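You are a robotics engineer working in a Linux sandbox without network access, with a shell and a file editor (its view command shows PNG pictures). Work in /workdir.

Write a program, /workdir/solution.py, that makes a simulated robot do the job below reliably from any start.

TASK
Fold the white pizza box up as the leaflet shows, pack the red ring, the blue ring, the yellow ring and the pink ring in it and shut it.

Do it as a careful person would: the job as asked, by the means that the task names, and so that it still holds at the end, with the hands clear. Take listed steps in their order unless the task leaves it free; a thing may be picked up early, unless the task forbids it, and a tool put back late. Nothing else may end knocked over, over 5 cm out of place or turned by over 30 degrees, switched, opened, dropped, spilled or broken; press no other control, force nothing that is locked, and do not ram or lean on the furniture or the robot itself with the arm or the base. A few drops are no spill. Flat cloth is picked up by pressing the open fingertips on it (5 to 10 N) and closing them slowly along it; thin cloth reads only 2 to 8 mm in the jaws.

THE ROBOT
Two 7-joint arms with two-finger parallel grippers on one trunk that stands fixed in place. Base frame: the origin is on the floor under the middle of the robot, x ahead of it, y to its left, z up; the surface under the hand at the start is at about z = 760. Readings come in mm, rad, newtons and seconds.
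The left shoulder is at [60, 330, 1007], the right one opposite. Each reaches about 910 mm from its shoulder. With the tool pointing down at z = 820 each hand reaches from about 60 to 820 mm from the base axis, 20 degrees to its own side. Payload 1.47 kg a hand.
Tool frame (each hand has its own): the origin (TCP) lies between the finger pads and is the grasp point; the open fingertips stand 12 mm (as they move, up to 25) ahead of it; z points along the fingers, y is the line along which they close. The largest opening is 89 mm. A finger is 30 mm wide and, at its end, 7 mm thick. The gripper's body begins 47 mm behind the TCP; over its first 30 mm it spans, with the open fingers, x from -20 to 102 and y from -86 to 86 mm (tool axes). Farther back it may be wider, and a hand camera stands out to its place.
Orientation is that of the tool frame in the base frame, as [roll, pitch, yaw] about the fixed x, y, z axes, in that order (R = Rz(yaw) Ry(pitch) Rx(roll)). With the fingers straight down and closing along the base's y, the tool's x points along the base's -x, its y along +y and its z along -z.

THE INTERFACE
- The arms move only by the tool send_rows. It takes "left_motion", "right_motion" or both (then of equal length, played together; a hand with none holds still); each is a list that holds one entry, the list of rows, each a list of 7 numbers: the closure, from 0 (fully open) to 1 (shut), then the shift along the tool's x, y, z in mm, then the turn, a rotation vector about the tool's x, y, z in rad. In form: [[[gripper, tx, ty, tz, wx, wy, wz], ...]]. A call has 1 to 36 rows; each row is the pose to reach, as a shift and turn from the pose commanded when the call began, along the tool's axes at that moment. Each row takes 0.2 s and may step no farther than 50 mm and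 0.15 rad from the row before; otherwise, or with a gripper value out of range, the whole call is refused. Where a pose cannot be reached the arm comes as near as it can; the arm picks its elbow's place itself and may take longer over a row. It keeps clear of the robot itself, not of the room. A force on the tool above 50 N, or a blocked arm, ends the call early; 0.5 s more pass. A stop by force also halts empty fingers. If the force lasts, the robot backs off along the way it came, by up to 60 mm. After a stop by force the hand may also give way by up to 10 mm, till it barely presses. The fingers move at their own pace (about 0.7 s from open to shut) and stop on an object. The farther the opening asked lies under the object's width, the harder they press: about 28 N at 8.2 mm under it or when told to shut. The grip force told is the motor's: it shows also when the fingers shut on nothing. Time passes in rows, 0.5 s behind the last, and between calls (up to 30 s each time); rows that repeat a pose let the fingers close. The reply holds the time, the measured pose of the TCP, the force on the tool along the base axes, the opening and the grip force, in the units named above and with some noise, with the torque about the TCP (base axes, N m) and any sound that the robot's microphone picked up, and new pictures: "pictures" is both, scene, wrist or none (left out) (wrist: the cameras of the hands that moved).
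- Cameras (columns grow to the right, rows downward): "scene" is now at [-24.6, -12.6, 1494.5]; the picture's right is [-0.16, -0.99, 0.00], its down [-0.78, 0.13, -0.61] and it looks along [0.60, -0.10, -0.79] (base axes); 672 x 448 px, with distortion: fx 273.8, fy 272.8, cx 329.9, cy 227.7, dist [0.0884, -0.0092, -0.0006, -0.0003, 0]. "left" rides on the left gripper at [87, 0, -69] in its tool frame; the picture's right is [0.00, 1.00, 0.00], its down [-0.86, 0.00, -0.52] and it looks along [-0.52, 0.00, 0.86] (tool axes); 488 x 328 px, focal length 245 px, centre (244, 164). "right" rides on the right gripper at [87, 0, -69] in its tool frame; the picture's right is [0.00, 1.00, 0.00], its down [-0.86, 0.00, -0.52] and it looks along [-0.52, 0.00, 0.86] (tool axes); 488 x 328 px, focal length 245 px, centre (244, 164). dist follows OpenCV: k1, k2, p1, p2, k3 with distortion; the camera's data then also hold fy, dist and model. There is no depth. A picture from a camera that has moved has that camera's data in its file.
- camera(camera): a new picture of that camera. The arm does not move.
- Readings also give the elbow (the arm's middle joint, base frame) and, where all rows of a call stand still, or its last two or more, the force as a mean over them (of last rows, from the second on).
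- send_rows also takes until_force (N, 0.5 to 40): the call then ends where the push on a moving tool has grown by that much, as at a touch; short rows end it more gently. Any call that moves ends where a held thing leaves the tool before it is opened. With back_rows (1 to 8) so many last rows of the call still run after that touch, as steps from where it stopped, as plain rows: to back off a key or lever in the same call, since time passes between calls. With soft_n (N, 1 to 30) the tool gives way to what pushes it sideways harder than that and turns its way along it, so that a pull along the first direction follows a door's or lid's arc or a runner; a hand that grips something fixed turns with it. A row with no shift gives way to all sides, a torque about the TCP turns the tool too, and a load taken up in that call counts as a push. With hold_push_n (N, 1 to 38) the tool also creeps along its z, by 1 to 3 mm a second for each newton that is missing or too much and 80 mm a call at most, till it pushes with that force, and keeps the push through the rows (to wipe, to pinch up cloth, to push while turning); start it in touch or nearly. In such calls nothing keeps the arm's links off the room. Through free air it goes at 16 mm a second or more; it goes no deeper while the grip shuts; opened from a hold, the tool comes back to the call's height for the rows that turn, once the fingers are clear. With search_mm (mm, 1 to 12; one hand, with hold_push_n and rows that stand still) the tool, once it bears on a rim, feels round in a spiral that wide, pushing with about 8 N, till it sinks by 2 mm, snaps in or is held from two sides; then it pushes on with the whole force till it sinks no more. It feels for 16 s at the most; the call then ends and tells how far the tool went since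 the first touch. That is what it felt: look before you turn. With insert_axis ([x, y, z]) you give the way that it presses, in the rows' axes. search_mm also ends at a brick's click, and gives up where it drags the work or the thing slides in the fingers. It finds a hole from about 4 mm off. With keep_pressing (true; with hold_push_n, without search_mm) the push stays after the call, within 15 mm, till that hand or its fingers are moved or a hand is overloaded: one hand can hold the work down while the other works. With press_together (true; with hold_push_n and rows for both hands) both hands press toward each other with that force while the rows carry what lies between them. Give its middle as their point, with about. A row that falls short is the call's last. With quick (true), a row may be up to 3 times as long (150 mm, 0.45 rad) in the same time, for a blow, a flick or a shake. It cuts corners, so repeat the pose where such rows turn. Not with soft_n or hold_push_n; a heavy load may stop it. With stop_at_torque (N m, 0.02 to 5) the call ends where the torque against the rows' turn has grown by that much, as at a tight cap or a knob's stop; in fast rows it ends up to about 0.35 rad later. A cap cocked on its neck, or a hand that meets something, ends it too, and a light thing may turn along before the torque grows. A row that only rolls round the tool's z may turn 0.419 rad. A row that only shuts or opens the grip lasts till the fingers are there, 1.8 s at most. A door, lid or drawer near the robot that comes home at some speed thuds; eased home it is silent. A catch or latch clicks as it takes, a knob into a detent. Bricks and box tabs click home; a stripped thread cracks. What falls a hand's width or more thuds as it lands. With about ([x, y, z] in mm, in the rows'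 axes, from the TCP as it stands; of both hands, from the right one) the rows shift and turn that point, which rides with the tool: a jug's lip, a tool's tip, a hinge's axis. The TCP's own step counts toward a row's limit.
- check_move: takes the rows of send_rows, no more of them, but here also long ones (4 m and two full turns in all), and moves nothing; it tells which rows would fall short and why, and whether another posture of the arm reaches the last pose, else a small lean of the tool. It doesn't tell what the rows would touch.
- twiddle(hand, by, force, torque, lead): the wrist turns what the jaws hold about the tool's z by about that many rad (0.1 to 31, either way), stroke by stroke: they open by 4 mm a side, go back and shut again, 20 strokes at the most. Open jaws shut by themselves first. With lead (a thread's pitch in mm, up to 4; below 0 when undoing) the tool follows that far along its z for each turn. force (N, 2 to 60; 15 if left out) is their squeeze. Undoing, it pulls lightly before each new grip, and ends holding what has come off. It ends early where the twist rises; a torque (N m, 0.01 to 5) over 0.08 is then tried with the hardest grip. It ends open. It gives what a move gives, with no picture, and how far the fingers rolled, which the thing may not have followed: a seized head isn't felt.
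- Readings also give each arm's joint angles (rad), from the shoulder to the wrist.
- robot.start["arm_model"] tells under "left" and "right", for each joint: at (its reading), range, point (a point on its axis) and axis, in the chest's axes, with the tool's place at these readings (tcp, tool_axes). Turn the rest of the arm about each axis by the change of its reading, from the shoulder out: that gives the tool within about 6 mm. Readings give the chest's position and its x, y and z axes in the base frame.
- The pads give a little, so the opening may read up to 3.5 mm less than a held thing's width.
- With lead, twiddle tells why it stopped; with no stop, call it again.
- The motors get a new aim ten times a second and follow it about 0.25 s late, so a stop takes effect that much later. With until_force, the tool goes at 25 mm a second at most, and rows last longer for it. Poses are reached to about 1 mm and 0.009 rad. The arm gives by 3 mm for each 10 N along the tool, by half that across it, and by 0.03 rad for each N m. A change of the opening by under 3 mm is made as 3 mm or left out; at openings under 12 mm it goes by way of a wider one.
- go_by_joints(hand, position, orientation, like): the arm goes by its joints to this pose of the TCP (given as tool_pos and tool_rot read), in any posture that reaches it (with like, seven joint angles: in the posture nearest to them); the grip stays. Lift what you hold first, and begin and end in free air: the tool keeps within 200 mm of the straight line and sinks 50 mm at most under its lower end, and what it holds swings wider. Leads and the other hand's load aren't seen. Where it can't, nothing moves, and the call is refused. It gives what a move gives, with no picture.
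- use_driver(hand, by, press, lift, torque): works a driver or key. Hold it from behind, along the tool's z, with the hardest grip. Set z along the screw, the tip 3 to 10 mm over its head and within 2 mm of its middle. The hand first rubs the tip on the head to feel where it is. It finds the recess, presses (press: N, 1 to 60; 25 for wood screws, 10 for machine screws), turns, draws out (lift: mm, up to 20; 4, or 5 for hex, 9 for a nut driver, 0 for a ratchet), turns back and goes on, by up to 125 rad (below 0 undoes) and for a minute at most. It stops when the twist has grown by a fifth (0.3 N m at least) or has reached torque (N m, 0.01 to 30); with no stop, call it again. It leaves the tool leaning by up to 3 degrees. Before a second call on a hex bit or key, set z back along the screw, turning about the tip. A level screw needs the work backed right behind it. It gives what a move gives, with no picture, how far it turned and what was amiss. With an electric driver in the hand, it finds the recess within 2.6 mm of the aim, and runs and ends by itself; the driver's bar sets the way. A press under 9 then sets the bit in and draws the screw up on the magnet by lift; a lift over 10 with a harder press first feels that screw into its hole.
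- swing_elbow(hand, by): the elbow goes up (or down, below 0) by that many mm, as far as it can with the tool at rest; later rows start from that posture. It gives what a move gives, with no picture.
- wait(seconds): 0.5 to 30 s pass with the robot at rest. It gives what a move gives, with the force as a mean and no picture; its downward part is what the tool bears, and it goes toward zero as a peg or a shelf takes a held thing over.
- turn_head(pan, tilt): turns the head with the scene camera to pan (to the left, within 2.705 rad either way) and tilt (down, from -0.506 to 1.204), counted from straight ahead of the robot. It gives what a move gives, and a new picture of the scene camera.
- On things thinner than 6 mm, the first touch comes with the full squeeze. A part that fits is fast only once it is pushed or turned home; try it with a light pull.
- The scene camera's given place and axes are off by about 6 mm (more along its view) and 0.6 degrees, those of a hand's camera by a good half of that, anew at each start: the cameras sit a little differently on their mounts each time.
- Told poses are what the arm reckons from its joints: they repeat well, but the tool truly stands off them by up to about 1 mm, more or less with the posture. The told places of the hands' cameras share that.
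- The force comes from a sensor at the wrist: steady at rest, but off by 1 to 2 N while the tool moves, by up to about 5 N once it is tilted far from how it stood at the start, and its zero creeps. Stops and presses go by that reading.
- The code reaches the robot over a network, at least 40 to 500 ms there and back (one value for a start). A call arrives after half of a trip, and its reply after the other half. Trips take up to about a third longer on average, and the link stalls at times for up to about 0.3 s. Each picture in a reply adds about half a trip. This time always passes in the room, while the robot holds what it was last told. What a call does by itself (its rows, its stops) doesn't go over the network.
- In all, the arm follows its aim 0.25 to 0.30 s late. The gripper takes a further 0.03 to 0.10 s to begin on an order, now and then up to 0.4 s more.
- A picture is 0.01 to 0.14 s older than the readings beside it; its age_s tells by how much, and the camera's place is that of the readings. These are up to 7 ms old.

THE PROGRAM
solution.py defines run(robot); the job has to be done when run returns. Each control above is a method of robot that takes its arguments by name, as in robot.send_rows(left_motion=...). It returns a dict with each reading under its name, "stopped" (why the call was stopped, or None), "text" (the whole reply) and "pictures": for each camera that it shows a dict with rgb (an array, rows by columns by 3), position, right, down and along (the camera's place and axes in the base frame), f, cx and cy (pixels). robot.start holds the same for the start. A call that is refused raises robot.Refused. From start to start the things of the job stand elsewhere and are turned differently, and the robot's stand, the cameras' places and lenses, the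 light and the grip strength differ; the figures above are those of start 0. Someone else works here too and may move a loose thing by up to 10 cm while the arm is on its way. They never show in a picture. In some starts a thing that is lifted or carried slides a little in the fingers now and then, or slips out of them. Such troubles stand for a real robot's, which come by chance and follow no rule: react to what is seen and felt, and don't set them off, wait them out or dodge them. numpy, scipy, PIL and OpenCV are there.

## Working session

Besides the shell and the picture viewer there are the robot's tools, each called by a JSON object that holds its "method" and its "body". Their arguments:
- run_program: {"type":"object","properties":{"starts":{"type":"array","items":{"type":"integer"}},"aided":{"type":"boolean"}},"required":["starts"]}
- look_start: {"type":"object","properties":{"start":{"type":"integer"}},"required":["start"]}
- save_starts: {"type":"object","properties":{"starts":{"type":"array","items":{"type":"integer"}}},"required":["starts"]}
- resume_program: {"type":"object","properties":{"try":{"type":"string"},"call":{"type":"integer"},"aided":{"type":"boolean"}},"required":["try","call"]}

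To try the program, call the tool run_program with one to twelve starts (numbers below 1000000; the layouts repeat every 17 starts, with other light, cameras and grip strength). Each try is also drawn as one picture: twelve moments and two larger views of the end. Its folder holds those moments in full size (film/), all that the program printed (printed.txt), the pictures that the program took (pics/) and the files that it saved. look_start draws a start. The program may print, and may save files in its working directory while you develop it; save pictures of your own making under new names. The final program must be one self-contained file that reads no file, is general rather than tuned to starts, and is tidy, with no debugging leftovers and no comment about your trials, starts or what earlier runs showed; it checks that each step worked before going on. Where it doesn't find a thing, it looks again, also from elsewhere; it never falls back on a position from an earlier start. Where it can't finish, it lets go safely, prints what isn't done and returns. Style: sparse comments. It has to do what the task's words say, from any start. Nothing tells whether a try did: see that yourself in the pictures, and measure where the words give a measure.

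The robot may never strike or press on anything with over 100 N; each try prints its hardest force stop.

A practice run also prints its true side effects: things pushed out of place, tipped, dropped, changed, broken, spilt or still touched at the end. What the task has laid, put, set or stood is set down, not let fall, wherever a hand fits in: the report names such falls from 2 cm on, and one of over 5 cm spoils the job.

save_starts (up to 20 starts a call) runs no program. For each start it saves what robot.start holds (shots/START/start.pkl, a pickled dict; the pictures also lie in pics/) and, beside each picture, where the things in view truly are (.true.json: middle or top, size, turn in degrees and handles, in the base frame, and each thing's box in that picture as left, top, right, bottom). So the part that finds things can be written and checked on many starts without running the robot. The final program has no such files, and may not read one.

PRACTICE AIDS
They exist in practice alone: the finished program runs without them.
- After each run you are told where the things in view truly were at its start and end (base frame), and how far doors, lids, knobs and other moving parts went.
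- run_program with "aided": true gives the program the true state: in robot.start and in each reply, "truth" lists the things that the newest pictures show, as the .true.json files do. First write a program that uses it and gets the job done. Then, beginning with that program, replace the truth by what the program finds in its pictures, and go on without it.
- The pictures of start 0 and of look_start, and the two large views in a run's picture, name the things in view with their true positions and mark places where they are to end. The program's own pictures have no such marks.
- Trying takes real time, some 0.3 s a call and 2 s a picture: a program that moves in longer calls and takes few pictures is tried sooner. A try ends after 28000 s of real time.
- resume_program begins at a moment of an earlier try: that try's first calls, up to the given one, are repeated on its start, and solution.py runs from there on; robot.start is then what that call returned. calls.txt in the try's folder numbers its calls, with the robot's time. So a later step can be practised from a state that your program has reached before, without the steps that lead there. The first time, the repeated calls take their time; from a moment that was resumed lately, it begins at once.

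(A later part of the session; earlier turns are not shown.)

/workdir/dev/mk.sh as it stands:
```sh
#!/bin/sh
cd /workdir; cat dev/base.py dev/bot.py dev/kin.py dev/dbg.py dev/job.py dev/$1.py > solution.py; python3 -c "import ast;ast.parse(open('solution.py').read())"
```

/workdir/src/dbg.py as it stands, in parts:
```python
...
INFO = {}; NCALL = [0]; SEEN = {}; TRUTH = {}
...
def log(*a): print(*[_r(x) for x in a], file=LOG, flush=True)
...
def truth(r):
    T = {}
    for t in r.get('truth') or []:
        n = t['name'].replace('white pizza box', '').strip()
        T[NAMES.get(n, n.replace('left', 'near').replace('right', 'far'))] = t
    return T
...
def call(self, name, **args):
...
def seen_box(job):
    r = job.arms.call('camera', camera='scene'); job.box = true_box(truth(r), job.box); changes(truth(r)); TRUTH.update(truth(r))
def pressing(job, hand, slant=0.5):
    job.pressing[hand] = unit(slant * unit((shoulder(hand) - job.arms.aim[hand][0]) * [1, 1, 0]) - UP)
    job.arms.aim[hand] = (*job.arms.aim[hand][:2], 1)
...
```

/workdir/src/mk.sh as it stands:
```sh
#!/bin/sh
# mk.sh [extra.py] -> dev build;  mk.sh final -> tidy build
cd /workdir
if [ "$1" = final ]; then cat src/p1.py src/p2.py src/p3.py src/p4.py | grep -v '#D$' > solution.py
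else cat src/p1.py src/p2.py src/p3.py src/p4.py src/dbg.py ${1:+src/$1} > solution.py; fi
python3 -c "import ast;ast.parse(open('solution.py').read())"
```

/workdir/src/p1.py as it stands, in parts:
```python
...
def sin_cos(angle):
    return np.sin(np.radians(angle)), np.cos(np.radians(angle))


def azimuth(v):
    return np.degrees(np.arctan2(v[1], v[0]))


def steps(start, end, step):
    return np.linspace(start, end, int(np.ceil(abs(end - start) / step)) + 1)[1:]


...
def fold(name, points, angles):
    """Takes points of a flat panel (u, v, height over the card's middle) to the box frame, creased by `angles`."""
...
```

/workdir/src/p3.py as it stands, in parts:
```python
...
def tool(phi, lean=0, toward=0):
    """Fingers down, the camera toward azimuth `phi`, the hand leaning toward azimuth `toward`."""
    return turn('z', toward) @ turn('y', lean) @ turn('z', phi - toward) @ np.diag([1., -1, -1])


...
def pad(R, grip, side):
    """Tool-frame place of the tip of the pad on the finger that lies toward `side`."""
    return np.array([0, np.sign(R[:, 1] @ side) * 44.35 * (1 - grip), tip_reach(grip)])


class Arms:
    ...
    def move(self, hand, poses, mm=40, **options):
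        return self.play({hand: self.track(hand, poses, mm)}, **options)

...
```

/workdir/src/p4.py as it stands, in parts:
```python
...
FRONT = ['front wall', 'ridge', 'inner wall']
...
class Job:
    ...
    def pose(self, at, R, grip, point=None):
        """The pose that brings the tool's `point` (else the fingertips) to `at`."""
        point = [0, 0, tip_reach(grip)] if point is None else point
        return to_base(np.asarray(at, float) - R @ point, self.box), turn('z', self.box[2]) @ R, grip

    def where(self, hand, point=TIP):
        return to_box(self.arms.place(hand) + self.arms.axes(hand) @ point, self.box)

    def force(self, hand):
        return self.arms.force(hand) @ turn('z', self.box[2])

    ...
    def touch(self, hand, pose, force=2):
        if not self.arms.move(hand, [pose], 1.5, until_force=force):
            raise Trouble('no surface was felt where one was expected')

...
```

```bash
cd /workdir && sed -n 1,290p src/p4.py
```

```text
# ---- The job ----

FRONT = ['front wall', 'ridge', 'inner wall']
BACK = ['back wall', 'lid']
WINGS = ['near wing', 'far wing']
WALLS = ['near wall', 'far wall']
ABOVE = tool(0, 25, 180)
RING_SPOTS = [(30, 30), (-30, 30), (30, -26), (-30, -26)]


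class Job:
    def __init__(self, robot):
        self.robot, self.arms = robot, Arms(robot)
        self.box, self.angles, self.mounts, self.pressing = np.array([550., 55, 0]), {}, {}, {}
        self.anchors = list(PANELS)

    # Poses and readings in the box frame.

    def pose(self, at, R, grip, point=None):
        """The pose that brings the tool's `point` (else the fingertips) to `at`."""
        point = [0, 0, tip_reach(grip)] if point is None else point
        return to_base(np.asarray(at, float) - R @ point, self.box), turn('z', self.box[2]) @ R, grip

    def where(self, hand, point=TIP):
        return to_box(self.arms.place(hand) + self.arms.axes(hand) @ point, self.box)

    def force(self, hand):
        return self.arms.force(hand) @ turn('z', self.box[2])

    def rise(self, hand, w):
        self.arms.move(hand, [(self.arms.aim[hand][0] + UP * max(0, w - self.where(hand)[2]), None, None)])

    def back_away(self, hand):
        p, R, _ = self.arms.aim[hand]
        self.arms.move(hand, [(p - 80 * R[:, 2], None, None)], 20)

    def touch(self, hand, pose, force=2):
        if not self.arms.move(hand, [pose], 1.5, until_force=force):
            raise Trouble('no surface was felt where one was expected')

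    # Looking.

    def view(self, camera, reply=None):
        pic = (reply or self.arms.call('camera', camera=camera))['pictures'][camera]
        blockers = [sphere for hand in SIDE if hand != camera for sphere in self.arms.bulk(hand)]
        return View(camera, remounted(pic, self.mounts.get(camera, np.zeros(6))), blockers)

    def locate(self, hand):
        """Finds the box again from where the hand is, else from higher up. Returns the view."""
        for _ in range(3):
            view = self.view(hand)
            for span in (0, 20, 120):
                guess = view.search(self.box, self.angles, self.anchors, span, span / 5) if span else self.box
                box, _, sure = fit([view], guess, self.angles, self.anchors)
                if sure:
                    self.box = box
                    return view
            self.rise(hand, self.where(hand)[2] + 45)
        raise Trouble('the box is not to be seen')

    def look(self, hand, v):
        self.arms.move(hand, [self.pose([0, v, 110], tool(90 * SIDE[hand]), 1)])
        return self.locate(hand)

    def measure(self, view, name, flaps=None):
        self.angles[name] = view.crease(self.box, self.angles, name, flaps or [name])
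        log('   angle', name, self.angles[name], INFO['line'], view.T.get(name, {}).get('now'))  #D
        return self.angles[name]

    def find_blank(self):
        arms, start = self.arms, self.robot.start
        self.box = self.view('scene', start).search(self.box, {}, PANELS, 160, 12)
        first = self.view('left', start)
        for span in (24, 160, 160):
            arms.jump('left', self.pose([0, 130, 170], tool(90), 0))
            views = [self.view('left')]
            arms.jump('right', self.pose([-30, -190, 170], ABOVE, 0))
            arms.move('left', [self.pose([-30, 70, 170], ABOVE, 0)])
            views += [self.view('right'), self.view('left')]
            self.box = views[-1].search(self.box, {}, PANELS, span, span / 8)
            for chosen in ([*views, first], views):
                box, mounts, sure = fit(chosen, self.box, {}, PANELS, calibrate=True)
                log('calibration', box, mounts, sure, INFO['hits'], INFO['seen'])  #D
                if sure:
                    self.box, self.mounts = box, mounts
                    return
        raise Trouble('the flat box is not to be seen')

    # Holding the box down.

    def hold(self, hand, at, R, push=30, slant=0.5):
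        """Pins the box with the shut fingers. The slant toward the shoulder offsets the arm's own skid."""
        u, v, w = at
        self.arms.move(hand, [self.pose([u, v, 75], R, 1), self.pose([u, v, w + 10], R, 1)])
        self.touch(hand, self.pose([u, v, w - 8], R, 1), 3)
        if abs(self.where(hand)[2] - w) > 8:
            raise Trouble('the holding finger came down on something else')
        p, R, _ = self.arms.aim[hand]
        self.pressing[hand] = unit(slant * unit((shoulder(hand) - p) * [1, 1, 0]) - UP)
        self.arms.move(hand, [(p, R, 1)] * 8, hold_push_n=push, keep_pressing=True, insert_axis=(R.T @ self.pressing[hand]).tolist())
        log('hold', self.where(hand), self.force(hand))  #D

    def let_go(self, hand, w=80):
        if hand in self.pressing:
            back = self.arms.aim[hand][0] - 48 * self.pressing.pop(hand)
            self.arms.move(hand, [(back, None, None)] * 2, 10)
            self.arms.sync(hand)
        self.rise(hand, w)

    # Folding. Card springs back by about 40 %, so each crease is folded well past its angle and kept there a while.

    def pull_near(self, by):
        """Draws the blank toward the robot by its far edge, with both fingers of the left hand."""
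        point = np.array([-15.3, 0, tip_reach(0.3)])

        def at(u, w):
            return self.pose([u, 36, w], tool(0, 12, 180), 0.3, point)

        self.arms.move('left', [at(135, 60), at(135, 7)])
        self.touch('left', at(135, -8))
        table = self.where('left', point)[2]
        self.arms.move('left', [at(128, table), at(124 - by, table)], 6)
        self.arms.move('left', [at(130 - by, table + 3), at(130 - by, 70)])
        self.box[:2] = to_base([-by, 0, 0], self.box)[:2]

    def lift_flap(self, hand, hinge, out, length, phi, push, grip=0.2, first=27, bow=0, bent=False):
        """Presses a pad against a flat flap's edge and carries the edge up to `first` by friction.

        The first stroke only creases the flap, so that the next finds its edge well up on the pad.
        Returns the pad's pose by radius and height, and by the flap's angle."""
        arms, out = self.arms, np.array([*out, 0.])
        R = tool(phi, 3.5 if grip < 0.3 else 5.5, azimuth(out))
        point = pad(R, grip, out)

        def at(r, w):
            return self.pose(np.array([*hinge, w]) + out * r, R, grip, point)

        def arc(a):
            s, c = sin_cos(a)
            if a > 90:
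                return at((length - bow - 12) * c + 1.3 * s, 1.3 + (length - bow - 12) * s - 1.3 * c)
            bite = (depth + 2 * min(a / 24, 1)) * np.interp(a, [50, 80], [1, 0])
            r = length - bow * min(a / 24, 1)
            below = np.interp(a, [50, 85], [0.15 * length, 12]) if creased else 0
            return at((r - bite) * c + 1.3 * s, table - sink * bite / (depth + 2) + max(0, (r - 0.3 * bite) * s - below))

        arms.move(hand, [at(length + 6, 65), at(length + 6, 5)])
        self.touch(hand, at(length + 6, -8))
        table = self.where(hand, point)[2]
        depth, sink, creased = push / 1.6, 1.5, bent
        for _ in range(5):
            arms.move(hand, [at(length + 4, table - 0.5), arc(0)], 3)
            log('in', table, self.where(hand, point), self.force(hand))  #D
            if not creased:
                depth += np.clip((push - self.force(hand) @ out) / 1.6, -3, 4)
                sink += np.clip((3.5 - self.force(hand)[2]) / 2, -1, 2.5)
            arms.move(hand, [arc(0)] * 2 + [arc(a) for a in steps(0, first, 3.5)])
            log('up', depth, sink, self.where(hand, point), self.force(hand))  #D
            held = self.force(hand) @ out > 2
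            if bent or (held and creased):
                return at, arc
            creased = creased or held
            top, edge = length * np.array(sin_cos(first))
            arms.move(hand, [at(edge - 2, 0.8 * top), at(length, 0.5 * top), at(length + 6, 0.4 * top), at(length + 6, table + 1)], 6)
        raise Trouble('a flap would not lift')

    def fold_flap(self, name, hinge, length, over, least, view_from, phi=90, grip=0.2, dwell=8):
        arms = self.arms
        for _ in range(3):
            at, arc = self.lift_flap('left', hinge, PANELS[name][2], length, phi, 9, grip, bent=self.angles.get(name, 0) > 15)
            arms.move('left', [arc(a) for a in [*steps(27, 60, 5), *steps(60, over, 8)]])
            log('over', self.force('left'))  #D
            if dwell:
                arms.call('wait', seconds=dwell)
            arms.move('left', [arc(a) for a in steps(over, 70 if dwell else 40, 12)] + [at(0.4 * length + 8 if dwell else length + 4, 65)])
            self.angles[name] = least + 10
            self.anchors = [p for p in self.anchors if name not in (p, PANELS[p][0])]
            if self.measure(self.look('left', view_from), name) >= least:
                return
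        raise Trouble(f'the {name} would not stay up')

    def fold_ears(self, hand, sv):
        """Sweeps the shut fingers round behind each ear, sinking as they go so that the wall stays up."""
        def behind(su, a, w):
            s, c = sin_cos(a)
            along, normal = np.array([-su * s, sv * c, 0]), np.array([su * c, sv * s, 0])
            R = tool(90 * sv, 12 * max(0, -c) + 3 * max(0, s), azimuth(normal))
            corner = TIP + [-15.3, -np.sign(su * R[0, 1]) * 5.5 * np.clip(c / 0.3, -1, 1), 0]
            return self.pose(np.array([su * 76.5, sv * 73.3, w]) + 44 * along + 1.3 * normal, R, 1, corner)

        todo = {f'{side} {"back" if sv > 0 else "front"} ear': su for side, su in (('far', 1), ('near', -1))}
        for _ in range(3):
            for name, su in todo.items():
                self.arms.move(hand, [behind(su, -40, 70), behind(su, -40, 30)])
                self.arms.move(hand, [behind(su, a, np.interp(a, [60, 152], [30, 11])) for a in steps(-40, 152, 11)])
                self.arms.call('wait', seconds=4)
                self.arms.move(hand, [behind(su, a, 11) for a in steps(152, 70, 15)] + [behind(su, 70, 75)])
                self.angles[name] = 88
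            view = self.look(hand, 130 * sv)
            if min(self.measure(view, wall) for wall in WALLS) < 70:
                raise Trouble('a side wall came down again')
            todo = {name: su for name, su in todo.items() if self.measure(view, name) < 70}
            if not todo:
                return
        raise Trouble(f'the {" and the ".join(todo)} would not stay in')

    def fold_sides(self):
        if self.box[0] > 535:
            self.pull_near(min(70, self.box[0] - 515))
        R = tool(0, 25, -90)
        self.arms.move_both([self.pose([0, 130, 110], tool(90), 1)], [self.pose([0, -110, 110], R, 1)])
        self.locate('left')
        self.hold('right', (0, -45, CARD), R)
        self.locate('left')
        self.fold_flap('near wall', (-76.5, 40), 47.7, 157, 75, 130)
        self.fold_flap('far wall', (76.5, 40), 47.7, 162, 75, 130)

    def fold_corners(self):
        self.fold_ears('left', 1)
        self.let_go('right')
        R = tool(0, 30, 90)
        self.arms.move_both([self.pose([0, 100, 90], R, 1)], [self.pose([0, -130, 110], tool(-90), 1)])
        self.hold('left', (0, 25, CARD), R)
        self.anchors = FRONT
        self.locate('right')
        self.fold_ears('right', -1)

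    def crease_front(self):
        at, arc = self.lift_flap('right', (0, -76.5), (0, -1), 101, 0, 7, first=33, bow=2)
        self.arms.move('right', [arc(a) for a in steps(33, 90, 5)])
        self.arms.move('right', [at(101 * c + 1.3, 101 * s - 13.7) for s, c in map(sin_cos, steps(90, 35, 10))] + [at(95, 120)])
        peek(self, 'creased')  #D

    def over_front(self, v, w, lean, gap):
        """The open right hand over the front wall, with the tip of its inner pad at (v, w)."""
        R = tool(0, lean, -90)
        return self.pose([30, v, w], R, grip_for(gap), pad(R, grip_for(gap), [0, 1, 0]))

    def raise_front(self):
        """One finger tips the inner wall over the ears; the other comes to rest outside the front wall."""
        arms = self.arms
        arms.move('right', [self.over_front(-180, 110, 5, 50), self.over_front(-180, 48, 10, 50)])
        arms.move('right', [self.over_front(-83.5 - 80 * sin_cos(a)[1], 1.3 + 80 * sin_cos(a)[0], np.interp(a, [35, 90], [10, 35]), 50)
                            for a in steps(35, 90, 8)])
        arms.move('right', [self.over_front(-68, 78, 35, 45), self.over_front(-60, 66, 35, 36)], 4)

    def roll_front(self, v):
        """Presses at `v`, close by the ridge, to crease that first, then takes the inner wall down to the floor."""
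        gap = (v + 77.8) / 0.85
        self.arms.move('right', [self.over_front(v, 56, 35, gap + 2), self.over_front(v, 38, 30, gap)], 3)
        self.arms.call('wait', seconds=5)
        st(self, 'ridge')  #D
        self.arms.move('right', [self.over_front(-58, 30, 20, 21), self.over_front(-54, 8, 0, 24)], 3)

    def seat_tabs(self):
        """Pinches the double wall and rocks the hand, so that the tabs slide to their slots; then draws them down."""
        arms = self.arms

        def astride(width, w, grip, tilt=0):
            return self.pose([30, width / 2 - 78, w], turn('y', tilt) @ tool(0), grip)

        arms.move('right', [astride(20, 10, 1)] * 4)
        for _ in range(10):
            st(self, 'rock')  #D
            width, w = arms.opening('right'), self.where('right')[2]
            if arms.clicks or width < 4:
                return
            if width < 12 and w < 6:
                arms.move('right', [astride(width, w, grip_for(15))] * 2 + [astride(width, 16, grip_for(15))] + [astride(width, 16, 1)] * 3)
                w = 16
            w = w - 6 if width < 12 else min(w + 1.5, 12)
            arms.move('right', [astride(max(9, width - 5), w, 1, tilt) for tilt in (3, 6, 3, 0, -3, -6, -3, 0)])

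    def lock_front(self):
        arms = self.arms
        self.crease_front()
        self.raise_front()
        for v in (-60, -64, -67):
            self.roll_front(v)
            self.seat_tabs()
            arms.move('right', [self.over_front(-55, 10, 0, 23)] * 2 + [self.over_front(-55, 45, 20, 25)], 8)
            if arms.clicks:
                break
            arms.move('right', [self.over_front(-58, 58, 35, 25)], 5)
        else:
            raise Trouble('the tabs did not click home')
        self.rise('right', 80)
        self.let_go('left')
        arms.move('left', [self.pose([0, 260, 110], tool(90), 1)])
```

```bash
cd /workdir && sed -n 290,560p src/p4.py; cat dev/sum.py dev/last.sh
```

```text
        arms.move('left', [self.pose([0, 260, 110], tool(90), 1)])
        self.angles.update({'front wall': 90, 'ridge': 80, 'inner wall': 100, 'near wall': 89, 'far wall': 89})

    def fold_lid_flaps(self):
        R = tool(0, 19, -100)
        self.anchors = [*BACK, *WINGS, 'tuck']
        self.locate('left')
        self.arms.move('right', [self.pose([0, 100, 90], R, 1)])
        self.hold('right', (0, 140, CARD), R)
        self.locate('left')
        self.fold_flap('near wing', (-70.5, 222), 40.5, 147, 76, 260)
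        self.fold_flap('far wing', (70.5, 222), 40.5, 152, 76, 260)
        self.anchors += WINGS
        self.fold_flap('tuck', (20, 267), 38, 110, 35, 260, phi=0, grip=0.5, dwell=0)
        self.let_go('right')

    def behind_lid(self, a):
        """The shut fingers on the outer face of the lid, which stands at `a` from the table."""
        s, c = sin_cos(a)
        hinge, r = ([76.5, 1.3], 170) if a <= 90 else ([76.5, 49], np.interp(a, [90, 130], [122, 95]))
        v, w = hinge + r * np.array([c, s]) + 1.3 * np.array([s, -c])
        return self.on_lid(a, v, w)

    def on_lid(self, a, v, w):
        R = tool(0, np.interp(a, [90, 170], [45, 30]), 90)
        return self.pose([0, v, w], R, 1, TIP + [0, np.interp(a, [120, 150], [-5.5, 5.5]) * np.sign(R[1, 1]), 0])

    def lift_by_wing(self):
        """Lifts the lid far enough for a finger to get under it. Returns whether the wing stayed in the grip."""
        arms, start = self.arms, self.angles.get('back wall', 0)

        def at(a, grip, back=0):
            R = turn('x', a + 8 * min(1, a / 15)) @ tool(90, 35, 90)
            return self.pose(turn('x', a) @ [-71.5, 135, 15] + [0, 76.5, 1.3], R, grip, [0, 0, 25 + back])

        arms.move('left', [self.pose([-71.5, 250, 90 + 2 * start], tool(90, 35, 90), 0.6), at(start, 0.6, 35), at(start, 0.6)])
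        arms.move('left', [at(start, 1)] * 4)
        arms.move('left', [at(a, 1) for a in steps(start, 52, 5)])
        held = arms.opening('left') > 1.5
        log('raised', arms.opening('left'), self.force('left'))  #D
        arms.call('wait', seconds=2)
        arms.move('left', [at(a, 1) for a in steps(52, 27, 6)])
        arms.move('left', [at(27, 0.6)] * 3 + [at(27, 0.6, 50)])
        return held

    def get_behind_lid(self):
        R = tool(0, 45, 90)
        self.arms.move('left', [self.pose([-40, 300, 150], tool(45, 30, 90), 1), self.pose([0, 310, 70], R, 1),
                                self.pose([0, 290, 25], R, 1), self.behind_lid(7)])

    def raise_lid(self):
        arms = self.arms
        self.anchors = [*WALLS, 'front wall', 'ridge']
        for _ in range(3):
            self.hold('right', (20, 5, CARD), tool(0, 22, -90))
            if self.lift_by_wing():
                self.get_behind_lid()
                arms.move('left', [self.behind_lid(a) for a in steps(7, 90, 5)])
                arms.call('wait', seconds=3)
                arms.move('left', [self.behind_lid(a) for a in steps(90, 20, 8)])
                self.angles['back wall'] = 38
            self.let_go('right')
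            if self.measure(self.look_into_box(), 'back wall', WINGS) >= 20:
                return
            self.back_away('left')
        raise Trouble('the lid stayed down')

    # Packing.

    def look_into_box(self):
        self.rise('right', 80)
        self.arms.move('right', [self.pose([-30, -10, 130], ABOVE, 1)])
        return self.locate('right')

    def rings_in(self, view, around, span):
        found = {colour: view.ring(colour, around, span) for colour in RING_TINTS}
        return {colour: p for colour, p in found.items() if p is not None}

    def packed_rings(self):
        places = {colour: to_box(p, self.box)[:2] for colour, p in self.rings_in(self.look_into_box(), self.box, 60).items()}
        log('in box', places)  #D
        return {colour: p for colour, p in places.items() if np.abs(p).max() < 62}

    def find_ring(self, colour, rings):
        """Looks over the table from one place after another, noting in `rings` every ring that shows."""
        for u, v in ((30, -280), (-80, -260), (110, -220), (-120, -60), (110, -60)):
            self.rise('right', 80)
            self.arms.move('right', [self.pose([u, v, 190], tool(0, 12, 180), 1)])
            rings.update(self.rings_in(self.view('right'), to_base([0, -150, 0], self.box), 330))
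            if colour in rings:
                return
        raise Trouble(f'the {colour} ring is not to be seen')

    def grasp_axes(self, ring, others):
        """The way to turn the hand so that its fingers come down clear of the other rings and the box."""
        rim = [to_base([k * 78, t, 0] if along else [t, k * 78, 0], self.box)
               for along in (0, 1) for k in (-1, 1) for t in range(-78, 79, 13)]
        obstacles = np.array([*rim, *others])[:, :2]

        def room(R):
            return min(42, *(np.linalg.norm(obstacles - ring[:2] - k * R[:2, 1], axis=1).min() for k in (-38, 38)))

        return max((tool(phi) for phi in (0, -45, 45, -90)), key=room)

    def holds_ring(self):
        return self.arms.opening('right') > 35 and self.arms.last['right_grasp_force'] > 5

    def pick(self, colour, rings):
        """Grips the ring where it is now seen. Returns whether that worked."""
        arms, ring, R = self.arms, rings[colour], tool(0)
        self.rise('right', 80)
        for height in (110, 45):
            arms.move('right', [(ring + UP * height, R, 0.3)])
            seen = self.rings_in(self.view('right'), ring, 130)
            log(colour, height, seen.get(colour), TRUTH.get(colour + ' ring', {}).get('centre'))  #D
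            rings.pop(colour, None)
            rings.update(seen)
            if colour not in seen or np.linalg.norm((seen[colour] - ring)[:2]) > 15:
                return False
            ring = rings.pop(colour)
            R = self.grasp_axes(ring, rings.values())
        arms.move('right', [(ring + UP * height, R, 0.3) for height in (45, 36)], 20)
        self.touch('right', (ring - UP * 12, R, 0.3))
        if self.where('right')[2] > 16:
            return False
        arms.move('right', [(arms.aim['right'][0] + UP * 6, None, None)] * 2 + [(None, None, grip_for(31))] * 3)
        log('grip', self.where('right'), arms.opening('right'), arms.last['right_grasp_force'])  #D
        return self.holds_ring()

    def carry(self, spot):
        arms = self.arms
        lifted = arms.aim['right'][0] + UP * (68 - self.where('right')[2]), None, None
        arms.move('right', [lifted, *(self.pose([*spot, w], tool(-45), grip_for(31)) for w in (68, 16))], 30, carrying=True)
        if not self.holds_ring():
            raise Trouble('a ring slipped from the fingers')

    def set_down(self):
        """Lowers a held ring until it rests, and leaves it there."""
        arms = self.arms
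        if self.holds_ring():
            arms.move('right', [(arms.aim['right'][0] - UP * (self.where('right')[2] + 3), None, None)], 2, until_force=2)
            log('set', self.where('right'), self.force('right'), arms.opening('right'))  #D
            arms.move('right', [(None, None, grip_for(50))] * 2)
        self.rise('right', 80)

    def pack(self):
        rings, packed = {}, {}
        for _ in range(20):
            colour = next((c for c in RING_TINTS if c not in packed), None)
            if colour is None:
                packed = self.packed_rings()
                if len(packed) == len(RING_TINTS):
                    return
                continue
            if colour not in rings:
                self.find_ring(colour, rings)
            try:
                if self.pick(colour, rings):
                    spot = max(RING_SPOTS, key=lambda s: min([50, *(np.linalg.norm(p - s) for p in packed.values())]))
                    self.carry(spot)
                    packed[colour] = np.array(spot)
                self.set_down()
            except Trouble as trouble:
                log('TROUBLE', trouble)  #D
                self.set_down()
                packed = self.packed_rings()
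        raise Trouble('not all rings could be packed')

    # Shutting.

    def over_lid(self, a, lever):
        """The shut fingers on the closing lid, `lever` in front of the back wall."""
        s, c = sin_cos(a)
        return self.on_lid(a, 76.5 - lever + 1.3 * s, 49 - lever * s / c - 1.3 * c)

    def lower_lid(self):
        """The left hand brings the lid down while the right one turns the tuck in behind the front wall."""
        arms = self.arms

        def face(v, w, lean=0):
            return self.pose([0, v, w], tool(-90, lean, -90), 1, TIP - [15.3, 0, 0])

        self.hold('right', (0, -70, 50), tool(0, 24, -90), push=22, slant=0.3)
        arms.move('left', [self.behind_lid(a) for a in [*steps(20, 90, 6), *steps(90, 130, 4)]])
        self.let_go('right', 70)
        arms.move('right', [face(-115, 90)])
        arms.move('left', [self.over_lid(a, 61) for a in steps(130, 153, 3)])
        self.angles.update({'back wall': 90, 'lid': 60})
        before = self.box
        self.locate('right')
        lever = 61 + to_box([*self.box[:2], 0], before)[1]
        log('lever', lever, self.force('left'))  #D
        arms.move('left', [self.over_lid(153, lever)], 3)
        arms.move('right', [face(-92, 90), face(-82, 78), face(-74, 68), face(-66, 62, 5), face(-58, 58, 10)], 3)
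        peek(self, 'pushed', 'right')  #D
        arms.move('left', [self.over_lid(a, lever) for a in steps(153, 167, 1.5)])
        log('167', self.force('left'), self.force('right'))  #D
        arms.play({'left': [self.over_lid(a, lever) for a in np.linspace(168, 173, 6)],
                   'right': [face(v, 58, 10) for v in np.linspace(-59, -65, 6)]})
        log('173', self.force('left'), self.force('right'))  #D
        peek(self, '173', 'right')  #D
        arms.move('right', [face(-78, 60, 10)], 4)
        arms.move('left', [self.over_lid(a, lever) for a in steps(173, 185, 2)])
        log('185', self.force('left'), self.where('left'))  #D
        arms.move('right', [face(-115, 90)])

    def press_lid(self):
        self.arms.move('right', [self.pose([0, -160, 130], tool(0), 1)])
        self.arms.move('left', [self.on_lid(180, -30, w) for w in (130, 75)])
        self.touch('left', self.on_lid(180, -30, 38), 10)

    def shut_lid(self):
        arms = self.arms
        self.lower_lid()
        for attempt in range(3):
            arms.move('left', [(arms.aim['left'][0] + step, None, None) for step in ([0, 8, 5], [0, 20, 60])], 8)
            arms.move('left', [self.pose([0, 260, 160], tool(0, 20, 90), 1)])
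            self.angles.update({'back wall': 88, 'lid': 93, 'tuck': 85})
            view = self.look_into_box()
            shut = view.lid_is_shut(self.box)
            log('shut', shut, np.array(INFO['slit']))  #D
            if shut and all(view.crease(self.box, self.angles, wall, [wall]) > 80 for wall in WALLS):
                return
            if attempt < 2 and len(self.rings_in(view, self.box, 60)) > 2:
                self.get_behind_lid()
                self.lower_lid()
            elif attempt < 2:
                self.press_lid()
        raise Trouble('the lid would not stay shut with its flaps inside')

    def clear_hands(self):
        arms = self.arms
        if self.holds_ring():
            self.set_down()
        for hand in ('right', 'left'):
            if arms.opening(hand) > 1.5:
                arms.move(hand, [(None, None, grip_for(min(88, arms.opening(hand) + 15)))] * 3)
            self.let_go(hand, 0)
            self.back_away(hand)


def run(robot):
    job = Job(robot)
    todo = [('find the blank', job.find_blank), ('fold the side walls', job.fold_sides), ('fold the ears', job.fold_corners),
            ('lock the front wall', job.lock_front), ('fold the wings and the tuck', job.fold_lid_flaps),
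            ('raise the lid', job.raise_lid), ('pack the rings', job.pack), ('shut the lid', job.shut_lid)]
    todo = resume(job, todo)  #D
    try:
        while todo:
            log('==', todo[0][0], job.arms.last['t'], NCALL[0])  #D
            todo[0][1]()
            todo.pop(0)
    except (Trouble, robot.Refused) as trouble:
        print(f'Gave up: {trouble}. Not done: {", ".join(name for name, _ in todo)}.')
        log('GAVE UP', trouble)  #D
    try:
        job.clear_hands()
    except (Trouble, robot.Refused) as trouble:
        print(f'The hands could not be taken clear: {trouble}.')
    peek(job, 'end')  #D
import sys,re,glob
for d in sys.argv[1:]:
    L=open(d+'/log.txt').read().replace(', ',',').splitlines(); out=[]
    for l in L:
        w=l.split()
        if not w: continue
        nums=lambda: [float(x) for x in re.findall(r'-?\d+\.?\d*',l)]
        if w[0]=='==': out.append(f"\n  {w[1]} {w[3][:5] if len(w)>5 else ''} {float(w[-2]):.0f}s#{w[-1]}:")
        elif w[0]=='up': n=nums(); out.append(f"u{max(abs(n[-3]),abs(n[-2])):.0f}")
        elif w[0]=='in' and w[1]!='box' and float(w[1])>1: out.append('HIGH'+w[1])
        elif w[0]=='angle': out.append(f"{''.join(x[0] for x in w[1:-3])}={w[-3]}"+('' if w[-1]=='None' or abs(float(w[-1])-int(w[-3]))<4.5 else f'/{w[-1]}'))
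        elif w[0]=='loc':
            m=re.search(r'err \[(.*?)\]',l); e=max(abs(float(x)) for x in m[1].split(',')) if m else 0
            if e>2.9 or int(w[3])<0.7*int(w[4]): out.append(f"LOC{w[1]}({w[3]}/{w[4]} {m[1] if m else ''})")
        elif w[0]=='rock': n=nums(); out.append(f"r{n[6]:.0f}@{n[2]:.0f}")
        elif w[0]=='ridge': n=nums(); out.append(f"R{n[5]:.0f}N")
        elif w[0] in('lever','raised','shut'): out.append(w[0]+w[1])
        elif w[0] in('167','173','185'): n=nums(); out.append(f"{w[0]}:{n[3]:.0f}N")
        elif w[0]=='grip': out.append('g'+w[-2])
        elif w[0] in('GAVE','TROUBLE','REFUSED','ELBOW','note','calibration') or l.startswith('in box'):
            if w[0]=='calibration': out.append('cal '+l[l.rindex('}')+2:])
            else: out.append('<'+' '.join(w)[:90].replace("stopped in row","row").replace("the arm was stopped: ","")+'>')
    print(d[5:],' '.join(out))
#!/bin/sh
cd /workdir; date; for d in $(ls -d runs/* | tail -${1:-1}); do echo "## $d $(tail -1 $d/calls.txt)"; sed 's/, /,/g; s/\.0,/,/g; s/\.0\]/]/g; s/  */ /g' $d/log.txt | cut -c1-200; done
```

```bash
cd /workdir && ls runs | tail -12; sed 's/, /,/g' runs/033_start8/log.txt | cut -c1-200 | tail -32; echo; cat runs/033_start8/calls.txt | sed -n 70,100p | cut -c1-200; echo; sed 's/, /,/g' runs/034_*/log.txt | cut -c1-260
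```

```text
028_start7
029_start11
030_start11
031_start11
032_start11
033_start1
033_start13
033_start2
033_start4
033_start5
033_start8
034_start8
up 7.2 4.4 [117.0,40.2,11.5] [9.7,-1.1,0.4]
over [4.2,0.7,10.4]
  loc l True 29 29 [1.7,0.6,0.5] err [-0.6,1.4,0.2] at [523.4,95.5,2.5] far wall=84 
   angle far wall 84 0.5 83.5
== fold the ears 110.5 45
  loc l True 46 46 [0.6,0.6,0.2] err [-0.4,1.5,0.2] at [523.6,95.7,2.5] far back ear=86 near back ear=86 
   angle near wall 85 0.5 84.3
   angle far wall 83 0.5 82.0
   angle far back ear 89 0.3 86.4
   angle near back ear 88 0.4 85.7
ASTRAY right [-10.5,-8.7,-26.6] [0.5,-0.3,-0.1]
hold [0.5,26.0,3.1] [3.2,-2.2,32.3]
  loc r True 36 36 [0.7,0.2,0.2] err [1.8,1.3,0.2] at [525.8,95.4,2.5] 
  loc r True 52 52 [0.6,0.2,0.2] err [1.8,1.6,0.3] at [525.6,95.7,2.5] far front ear=88 far wall=82 near front ear=87 
   angle near wall 87 0.5 84.9
   angle far wall 84 0.4 81.9
   angle far front ear 86 0.5 87.9
   angle near front ear 86 0.4 87.2
== lock the front wall 182.7 73
in -0.0 [0.7,-177.7,-0.4] [-2.2,-7.4,2.8]
up 4.1 1.8 [0.7,-154.3,51.2] [0.0,0.3,0.2]
in -0.0 [0.8,-177.3,-0.4] [-1.2,-6.6,2.0]
up 4.4 2.6 [0.7,-154.8,50.0] [0.5,-0.3,-0.1]
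in -0.0 [0.4,-177.2,-0.4] [-2.6,-6.9,3.8]
up 4.5 2.4 [0.9,-154.9,49.8] [0.1,0.3,-0.2]
in -0.0 [0.8,-177.0,-0.4] [-1.8,-7.1,3.8]
up 4.4 2.3 [0.6,-154.3,50.4] [0.2,-0.3,-0.2]
in -0.0 [1.0,-177.2,-0.6] [-2.0,-6.8,3.9]
up 4.5 2.1 [0.3,-154.0,50.8] [0.4,0.1,-0.3]
GAVE UP a flap would not lift
ASTRAY left [-10.7,4.1,-22.1] [0.0,0.0,-0.1]
   end ridge=3  [-2.0,-1.0,-0.1] {'r': [-104.0,-298.0,20.0],'b': [-104.0,-384.0,20.0],'y': [-19.0,-298.0,20.0],'p': [-18.0,-382.0,20.0]}

70 178.4 s wait
71 180.8 s send_rows
72 182.7 s send_rows
73 182.9 s camera
74 186.9 s send_rows
75 188.9 s send_rows
76 190.4 s send_rows
77 193.5 s send_rows
78 196.8 s send_rows
79 198.3 s send_rows
80 201.4 s send_rows
81 204.7 s send_rows
82 206.2 s send_rows
83 209.3 s send_rows
84 212.6 s send_rows
85 214.1 s send_rows
86 217.2 s send_rows
87 220.5 s send_rows
88 222.0 s send_rows
89 225.3 s send_rows
90 228.6 s send_rows
91 230.1 s send_rows
92 231.1 s send_rows
93 232.9 s send_rows
94 234.8 s send_rows
95 236.0 s wait
96 236.9 s send_rows
97 238.4 s send_rows
98 238.6 s camera

== tests 182.9 1
base -0.0 ([-176.2,-0.4],[-1.6,-7.2,4.3],np.float64(-5.9),np.float64(8.7),[2.9,2.5,2.2]) ([-175.8,-0.5],[-1.1,-7.1,4.8],np.float64(-6.3),np.float64(9.1),[4.5,2.8,2.3])
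slow 0.2 ([-175.8,-0.5],[-0.5,-6.0,4.3],np.float64(-5.7),np.float64(8.7),[4.1,2.4,2.0]) ([-175.8,-0.6],[-0.4,-5.9,4.1],np.float64(-4.9),np.float64(9.0),[4.4,2.5,2.0])
P10 -0.0 ([-175.2,-0.6],[-2.1,-8.3,5.4],np.float64(-6.9),np.float64(8.8),[4.1,2.6,2.1]) ([-175.5,-0.6],[-1.7,-7.6,4.4],np.float64(-6.9),np.float64(9.1),[4.2,2.7,2.2])
P4 0.1 ([-176.1,-0.2],[-0.1,-3.2,4.2],np.float64(-2.9),np.float64(8.4),[4.5,2.1,1.7]) ([-176.0,-0.4],[-0.4,-3.0,3.9],np.float64(-2.6),np.float64(8.6),[4.8,2.3,1.8])
lean7 0.5 ([-175.2,-0.3],[-2.0,-5.7,4.5],np.float64(-4.5),np.float64(9.0),[4.2,2.3,1.8]) ([-175.4,-0.1],[-2.1,-5.4,4.7],np.float64(-4.6),np.float64(9.2),[4.4,2.4,1.9])
sink0 0.0 ([-175.6,-0.5],[-1.6,-4.7,3.4],np.float64(-4.5),np.float64(10.3),[5.0,2.8,2.2]) ([-175.5,-0.5],[0.3,-5.2,2.4],np.float64(-4.7),np.float64(10.4),[4.8,2.8,2.3])
sink5 0.1 ([-175.1,-0.4],[-3.7,-6.0,9.0],np.float64(-5.0),np.float64(6.1),[3.5,1.6,1.2]) ([-175.2,-0.7],[-1.8,-5.4,8.2],np.float64(-4.6),np.float64(6.1),[3.7,1.7,1.3])
tab -0.1 ([-178.4,-0.3],[-0.3,-4.3,3.3],np.float64(-4.7),np.float64(9.4),[4.4,2.6,2.1]) ([-178.2,-0.5],[-0.7,-5.8,4.1],np.float64(-4.6),np.float64(9.5),[4.3,2.5,2.1])
g.5 0.6 ([-175.7,-0.0],[-1.5,-5.6,4.5],np.float64(-4.2),np.float64(10.0),[4.6,2.5,2.0]) ([-175.4,-0.0],[-1.3,-6.0,4.7],np.float64(-4.5),np.float64(9.3),[4.2,2.3,1.8])
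P10 lean7 slow 0.4 ([-174.8,0.1],[-1.0,-6.5,4.4],np.float64(-6.1),np.float64(9.5),[4.3,2.8,2.3]) ([-174.6,-0.0],[-1.2,-7.0,4.2],np.float64(-6.5),np.float64(9.3),[4.2,2.6,2.2])
   end  [-0.4,1.4,0.2] {'r': [-101.0,-297.0,20.0],'b': [-100.0,-383.0,20.0],'y': [-16.0,-297.0,20.0],'p': [-15.0,-381.0,20.0]}
```

```bash
cd /workdir && cat > src/x1.py <<'EOF'
def trial(self, tag, top, depth=4.4, sink=2.3, bow=2, length=101, grip=0.2, step=3.5, lean=3.5):
    arms, out, hand, hinge = self.arms, np.array([0, -1., 0]), 'right', (0, -76.5)
    R = tool(0, lean, azimuth(out)); point = pad(R, grip, out)
    def at(r, w): return self.pose(np.array([*hinge, w]) + out * r, R, grip, point)
    if 'table' not in INFO:
        arms.move(hand, [at(length + 6, 65), at(length + 6, 5)])
        self.touch(hand, at(length + 6, -8))
        INFO['table'] = self.where(hand, point)[2]
    table = INFO['table']
    def arc(a):
        s, c = sin_cos(a)
        bite = (depth + 2 * min(a / 24, 1))
        r = length - bow * min(a / 24, 1)
        return at((r - bite) * c + 1.3 * s, table - sink * bite / (depth + 2) + max(0, (r - 0.3 * bite) * s))
    arms.move(hand, [at(length + 4, table - 0.5), arc(0)], 3)
    f0, p0 = self.force(hand), self.where(hand, point)
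    arms.move(hand, [arc(0)] * 2 + [arc(a) for a in steps(0, top, step)])
    r = arms.call('camera', camera='scene'); T = truth(r)
    log(tag, top, p0, f0, '->', self.where(hand, point), self.force(hand), [T.get(n, {}).get('now') for n in FRONT], 'left', self.force('left'))
    tp, edge = length * np.array(sin_cos(top))
    arms.move(hand, [at(edge - 2, 0.8 * tp), at(length, 0.5 * tp), at(length + 6, 0.4 * tp), at(length + 6, table + 1)], 6)
    T = truth(arms.call('camera', camera='scene'))
    log('    after', [T.get(n, {}).get('now') for n in FRONT])
def tests(self):
    self.box = np.array([525.6, 95.7, 2.5])
    for top in (33, 3.5, 7, 10.5, 14, 21, 33):
        trial(self, 'exact', top)
def resume(job, todo):
    seen_box(job); pressing(job, 'left')
    job.clear_hands = lambda: None
    return [('tests', lambda: tests(job))]
EOF
src/mk.sh x1.py
```

```text
(no output)
```

{"method": "resume_program", "body": {"try": "033_start8", "call": 73, "aided": true}}

```text
start 8: the program ran to its end; ended at 236 s after 39 calls; force stops 0; side effects: ring box is still touched; picture: runs/035_start8/film.png
truly, at the start (base frame, mm): white pizza box middle [598.0, 98.0, 761.0], turned 2.0 degrees; red ring middle [435.0, -207.0, 780.0], turned -87.0 degrees; white pizza box inside top [598.0, 100.0, 763.0], turned 2.0 degrees; blue ring middle [439.0, -292.0, 780.0], turned -87.0 degrees; yellow ring middle [520.0, -203.0, 780.0], turned -87.0 degrees; pink ring middle [524.0, -287.0, 780.0], turned -87.0 degrees; white pizza box left side middle [498.0, 94.0, 761.0], turned to 0.0 degrees (shut 90.0, open 0.0); white pizza box left back ear middle [494.0, 194.0, 761.0], turned to 0.0 degrees (shut 90.0, open 0.0); napkin ring board middle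 [480.0, -247.0, 766.0], turned -87.0 degrees; white pizza box left front ear middle [501.0, -8.0, 761.0], turned to -0.0 degrees (shut 90.0, open 0.0); white pizza box back wall middle [595.0, 199.0, 761.0], turned to -0.0 degrees (shut 90.0, open 0.0); white pizza box left lid wing middle [501.0, 294.0, 761.0], turned to 0.0 degrees (shut 90.0, open 0.0); white pizza box front wall middle [602.0, -3.0, 761.0], turned to -0.0 degrees (shut 90.0, open 0.0); white pizza box lid middle [591.0, 294.0, 761.0], turned to -0.0 degrees (shut 90.0, open 0.0); white pizza box wall top middle [603.0, -30.0, 761.0], turned to -0.0 degrees (shut 90.0, open 0.0); white pizza box inner wall middle [604.0, -57.0, 761.0], turned to -0.0 degrees (shut 90.0, open 0.0)
truly, at the end (base frame, mm): white pizza box middle [524.0, 95.0, 761.0], turned 2.0 degrees; red ring middle [435.0, -207.0, 780.0], turned -87.0 degrees; white pizza box inside top [524.0, 97.0, 763.0], turned 2.0 degrees; blue ring middle [439.0, -292.0, 780.0], turned -87.0 degrees; yellow ring middle [520.0, -203.0, 780.0], turned -87.0 degrees; pink ring middle [524.0, -287.0, 780.0], turned -87.0 degrees; white pizza box inner wall middle [530.0, -60.0, 762.0], turned to -0.6 degrees (shut 90.0, open 0.0); white pizza box wall top middle [529.0, -33.0, 762.0], turned to -0.6 degrees (shut 90.0, open 0.0); white pizza box front wall middle [528.0, -6.0, 762.0], turned to 0.6 degrees (shut 90.0, open 0.0); white pizza box left back ear middle [469.0, 168.0, 788.0], turned to 85.6 degrees (shut 90.0, open 0.0); white pizza box right back ear middle [574.0, 172.0, 789.0], turned to 86.3 degrees (shut 90.0, open 0.0); white pizza box back wall middle [519.0, 196.0, 761.0], turned to 0.2 degrees (shut 90.0, open 0.0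); white pizza box left side middle [445.0, 92.0, 786.0], turned to 84.8 degrees (shut 90.0, open 0.0); white pizza box right side middle [604.0, 98.0, 785.0], turned to 81.8 degrees (shut 90.0, open 0.0); white pizza box right front ear middle [578.0, 23.0, 789.0], turned to 87.9 degrees (shut 90.0, open 0.0); white pizza box left front ear middle [477.0, 18.0, 788.0], turned to 87.2 degrees (shut 90.0, open 0.0)
truly, parts that move: white pizza box left side turns from 90 (shut) to 0 (open) degrees: 0 at the start, 0 to 84.9 on the way, 84.8 at the end; white pizza box left back ear turns from 90 (shut) to 0 (open) degrees: 0 at the start, 0 to 85.6 on the way, 85.6 at the end; white pizza box left front ear turns from 90 (shut) to 0 (open) degrees: -0 at the start, -0 to 87.2 on the way, 87.2 at the end; white pizza box back wall turns from 90 (shut) to 0 (open) degrees: -0 at the start, -0 to 0.2 on the way, 0.2 at the end; white pizza box left lid wing turns from 90 (shut) to 0 (open) degrees: 0 at the start, 0 to 0 on the way, 0 at the end; white pizza box front wall turns from 90 (shut) to 0 (open) degrees: -0 at the start, -0 to 10 on the way, 0.6 at the end; white pizza box lid turns from 90 (shut) to 0 (open) degrees: -0 at the start, -0 to -0 on the way, -0 at the end; white pizza box wall top turns from 90 (shut) to 0 (open) degrees: -0 at the start, -0.7 to 10.9 on the way, -0.6 at the end
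```

```bash
cd /workdir && dev/last.sh 1
```

```text
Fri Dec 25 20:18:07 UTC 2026
## runs/035_start8 112 235.9 s camera
== tests 182.9 1
exact 33 [0.6,-177.6,-0.3] [-1.6,-6.3,3.4] -> [0.2,-156,50.1] [0.3,-0.4,0] [0.7,-0.7,-0.7] left [1.3,-1.5,33]
 after [0.7,-0.7,-0.7]
exact 3.5 [0,-177.4,-0.5] [-0.8,-6.6,2.5] -> [0.2,-177.4,2.8] [0.4,-6.5,-0.1] [1.2,0.7,0.5] left [0.7,-0.6,33.8]
 after [1,0.7,0.5]
exact 7 [-0,-177.5,-0.4] [-2.5,-6.4,3.4] -> [-0.1,-176.7,8.4] [0.2,-6.8,0.2] [4.3,2.8,2.3] left [0.5,-0.6,33.9]
 after [0.7,1.2,1.2]
exact 10.5 [0.7,-177.2,-0.4] [-1.2,-5.8,4] -> [0.5,-175.4,15] [-1,-6.9,0.7] [5.9,5.3,4.7] left [0.7,-0.6,33.5]
 after [0.4,1,1.1]
exact 14 [0.4,-177.3,-0.5] [-0.7,-5.7,3.8] -> [0.4,-174.1,20.9] [-0.7,-7.5,0.3] [7.2,6.9,6.2] left [0.6,-0.5,33.4]
 after [0,0.8,0.9]
exact 21 [0.3,-177.2,-0.6] [-0.7,-5.5,3.4] -> [0.4,-169.7,32.3] [-0.5,-6.4,1.4] [10,10.9,9.9] left [0.9,-0.5,33]
 after [-0,0.4,0.5]
exact 33 [-0.2,-176.9,-0.5] [-1.8,-6,3.1] -> [0.3,-155.2,50.4] [0.5,0.2,0] [0.6,-0.6,-0.6] left [0.5,-0.2,34]
 after [0.6,-0.6,-0.6]
 end [-2,-0.7,-0.1] {'r': [-104,-298,20],'b': [-103,-384,20],'y': [-19,-298,20],'p': [-18,-382,20]}
```

```bash
cd /workdir && cat > src/x1.py <<'EOF'
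def trial(self, tag, tops, depth=4.4, sink=2.3, bow=2, length=101, grip=0.2, step=3.5, lean=3.5, ramp=0):
    arms, out, hand, hinge = self.arms, np.array([0, -1., 0]), 'right', (0, -76.5)
    def at(r, w, more=0):
        R = tool(0, lean + more, azimuth(out))
        return self.pose(np.array([*hinge, w]) + out * r, R, grip, point)
    point = pad(tool(0), grip, out)
    if 'table' not in INFO:
        arms.move(hand, [at(length + 6, 65), at(length + 6, 5)])
        self.touch(hand, at(length + 6, -8))
        INFO['table'] = self.where(hand, point)[2]
    table = INFO['table']
    def arc(a):
        s, c = sin_cos(a)
        bite = (depth + 2 * min(a / 24, 1))
        r = length - bow * min(a / 24, 1)
        return at((r - bite) * c + 1.3 * s, table - sink * bite / (depth + 2) + max(0, (r - 0.3 * bite) * s), ramp * a)
    arms.move(hand, [at(length + 4, table - 0.5), arc(0)], 3)
    log(tag, self.where(hand, point), self.force(hand))
    arms.move(hand, [arc(0)] * 2); a0 = 0
    for top in tops:
        arms.move(hand, [arc(a) for a in steps(a0, top, step)]); a0 = top
        r = arms.call('camera', camera='scene'); T = truth(r)
        ang = {n: T.get(n, {}).get('now') for n in FRONT}
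        log('  ', top, self.where(hand, point)[1:], self.force(hand), list(ang.values()), 'edge', fold('inner wall', [[0, -177.5, -1.3]], ang)[0, 1:] - [1.6, 0])
        if self.force(hand)[1] > -1: break
    tp, edge = length * np.array(sin_cos(top))
    arms.move(hand, [at(edge - 2, 0.8 * tp), at(length, 0.5 * tp), at(length + 6, 0.4 * tp), at(length + 6, table + 1)], 6)
    T = truth(arms.call('camera', camera='scene'))
    log('    after', [T.get(n, {}).get('now') for n in FRONT])
def tests(self):
    self.box = np.array([525.6, 95.7, 2.5])
    trial(self, 'exact', [21, 22.5, 24, 25.5, 27, 28.5, 30, 31.5, 33])
    trial(self, 'ramp', [7, 14, 21, 24, 27, 30, 33, 38, 44], ramp=0.8)
def resume(job, todo):
    seen_box(job); pressing(job, 'left')
    job.clear_hands = lambda: None
    return [('tests', lambda: tests(job))]
EOF
src/mk.sh x1.py
```

```text
(no output)
```

{"method": "resume_program", "body": {"try": "033_start8", "call": 73, "aided": true}}

```text
start 8: the program ran to its end; ended at 220 s after 40 calls; force stops 0; side effects: ring box is still touched; picture: runs/036_start8/film.png
truly, at the start (base frame, mm): white pizza box middle [598.0, 98.0, 761.0], turned 2.0 degrees; red ring middle [435.0, -207.0, 780.0], turned -87.0 degrees; white pizza box inside top [598.0, 100.0, 763.0], turned 2.0 degrees; blue ring middle [439.0, -292.0, 780.0], turned -87.0 degrees; yellow ring middle [520.0, -203.0, 780.0], turned -87.0 degrees; pink ring middle [524.0, -287.0, 780.0], turned -87.0 degrees; white pizza box left side middle [498.0, 94.0, 761.0], turned to 0.0 degrees (shut 90.0, open 0.0); white pizza box left back ear middle [494.0, 194.0, 761.0], turned to 0.0 degrees (shut 90.0, open 0.0); napkin ring board middle [480.0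, -247.0, 766.0], turned -87.0 degrees; white pizza box left front ear middle [501.0, -8.0, 761.0], turned to -0.0 degrees (shut 90.0, open 0.0); white pizza box back wall middle [595.0, 199.0, 761.0], turned to -0.0 degrees (shut 90.0, open 0.0); white pizza box left lid wing middle [501.0, 294.0, 761.0], turned to 0.0 degrees (shut 90.0, open 0.0); white pizza box front wall middle [602.0, -3.0, 761.0], turned to -0.0 degrees (shut 90.0, open 0.0); white pizza box lid middle [591.0, 294.0, 761.0], turned to -0.0 degrees (shut 90.0, open 0.0); white pizza box wall top middle [603.0, -30.0, 761.0], turned to -0.0 degrees (shut 90.0, open 0.0); white pizza box inner wall middle [604.0, -57.0, 761.0], turned to -0.0 degrees (shut 90.0, open 0.0)
truly, at the end (base frame, mm): white pizza box middle [524.0, 95.0, 761.0], turned 3.0 degrees; red ring middle [435.0, -207.0, 780.0], turned -87.0 degrees; white pizza box inside top [524.0, 97.0, 763.0], turned 3.0 degrees; blue ring middle [439.0, -292.0, 780.0], turned -87.0 degrees; yellow ring middle [520.0, -203.0, 780.0], turned -87.0 degrees; pink ring middle [524.0, -287.0, 780.0], turned -87.0 degrees; white pizza box inner wall middle [531.0, -60.0, 762.0], turned to -0.7 degrees (shut 90.0, open 0.0); white pizza box wall top middle [529.0, -33.0, 762.0], turned to -0.6 degrees (shut 90.0, open 0.0); white pizza box front wall middle [528.0, -6.0, 762.0], turned to 0.6 degrees (shut 90.0, open 0.0); white pizza box left back ear middle [469.0, 168.0, 788.0], turned to 85.6 degrees (shut 90.0, open 0.0); white pizza box right back ear middle [574.0, 172.0, 789.0], turned to 86.3 degrees (shut 90.0, open 0.0); white pizza box back wall middle [519.0, 196.0, 761.0], turned to 0.2 degrees (shut 90.0, open 0.0); white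 pizza box left side middle [445.0, 92.0, 786.0], turned to 84.9 degrees (shut 90.0, open 0.0); white pizza box right front ear middle [578.0, 23.0, 789.0], turned to 87.9 degrees (shut 90.0, open 0.0); white pizza box right side middle [604.0, 99.0, 785.0], turned to 81.8 degrees (shut 90.0, open 0.0); white pizza box left front ear middle [478.0, 18.0, 788.0], turned to 87.2 degrees (shut 90.0, open 0.0)
truly, parts that move: white pizza box left side turns from 90 (shut) to 0 (open) degrees: 0 at the start, 0 to 84.9 on the way, 84.9 at the end; white pizza box left back ear turns from 90 (shut) to 0 (open) degrees: 0 at the start, 0 to 85.6 on the way, 85.6 at the end; white pizza box left front ear turns from 90 (shut) to 0 (open) degrees: -0 at the start, -0 to 87.2 on the way, 87.2 at the end; white pizza box back wall turns from 90 (shut) to 0 (open) degrees: -0 at the start, -0 to 0.2 on the way, 0.2 at the end; white pizza box left lid wing turns from 90 (shut) to 0 (open) degrees: 0 at the start, 0 to 0 on the way, 0 at the end; white pizza box front wall turns from 90 (shut) to 0 (open) degrees: -0 at the start, -0 to 13.3 on the way, 0.6 at the end; white pizza box lid turns from 90 (shut) to 0 (open) degrees: -0 at the start, -0 to -0 on the way, -0 at the end; white pizza box wall top turns from 90 (shut) to 0 (open) degrees: -0 at the start, -0.6 to 14.5 on the way, -0.6 at the end
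```

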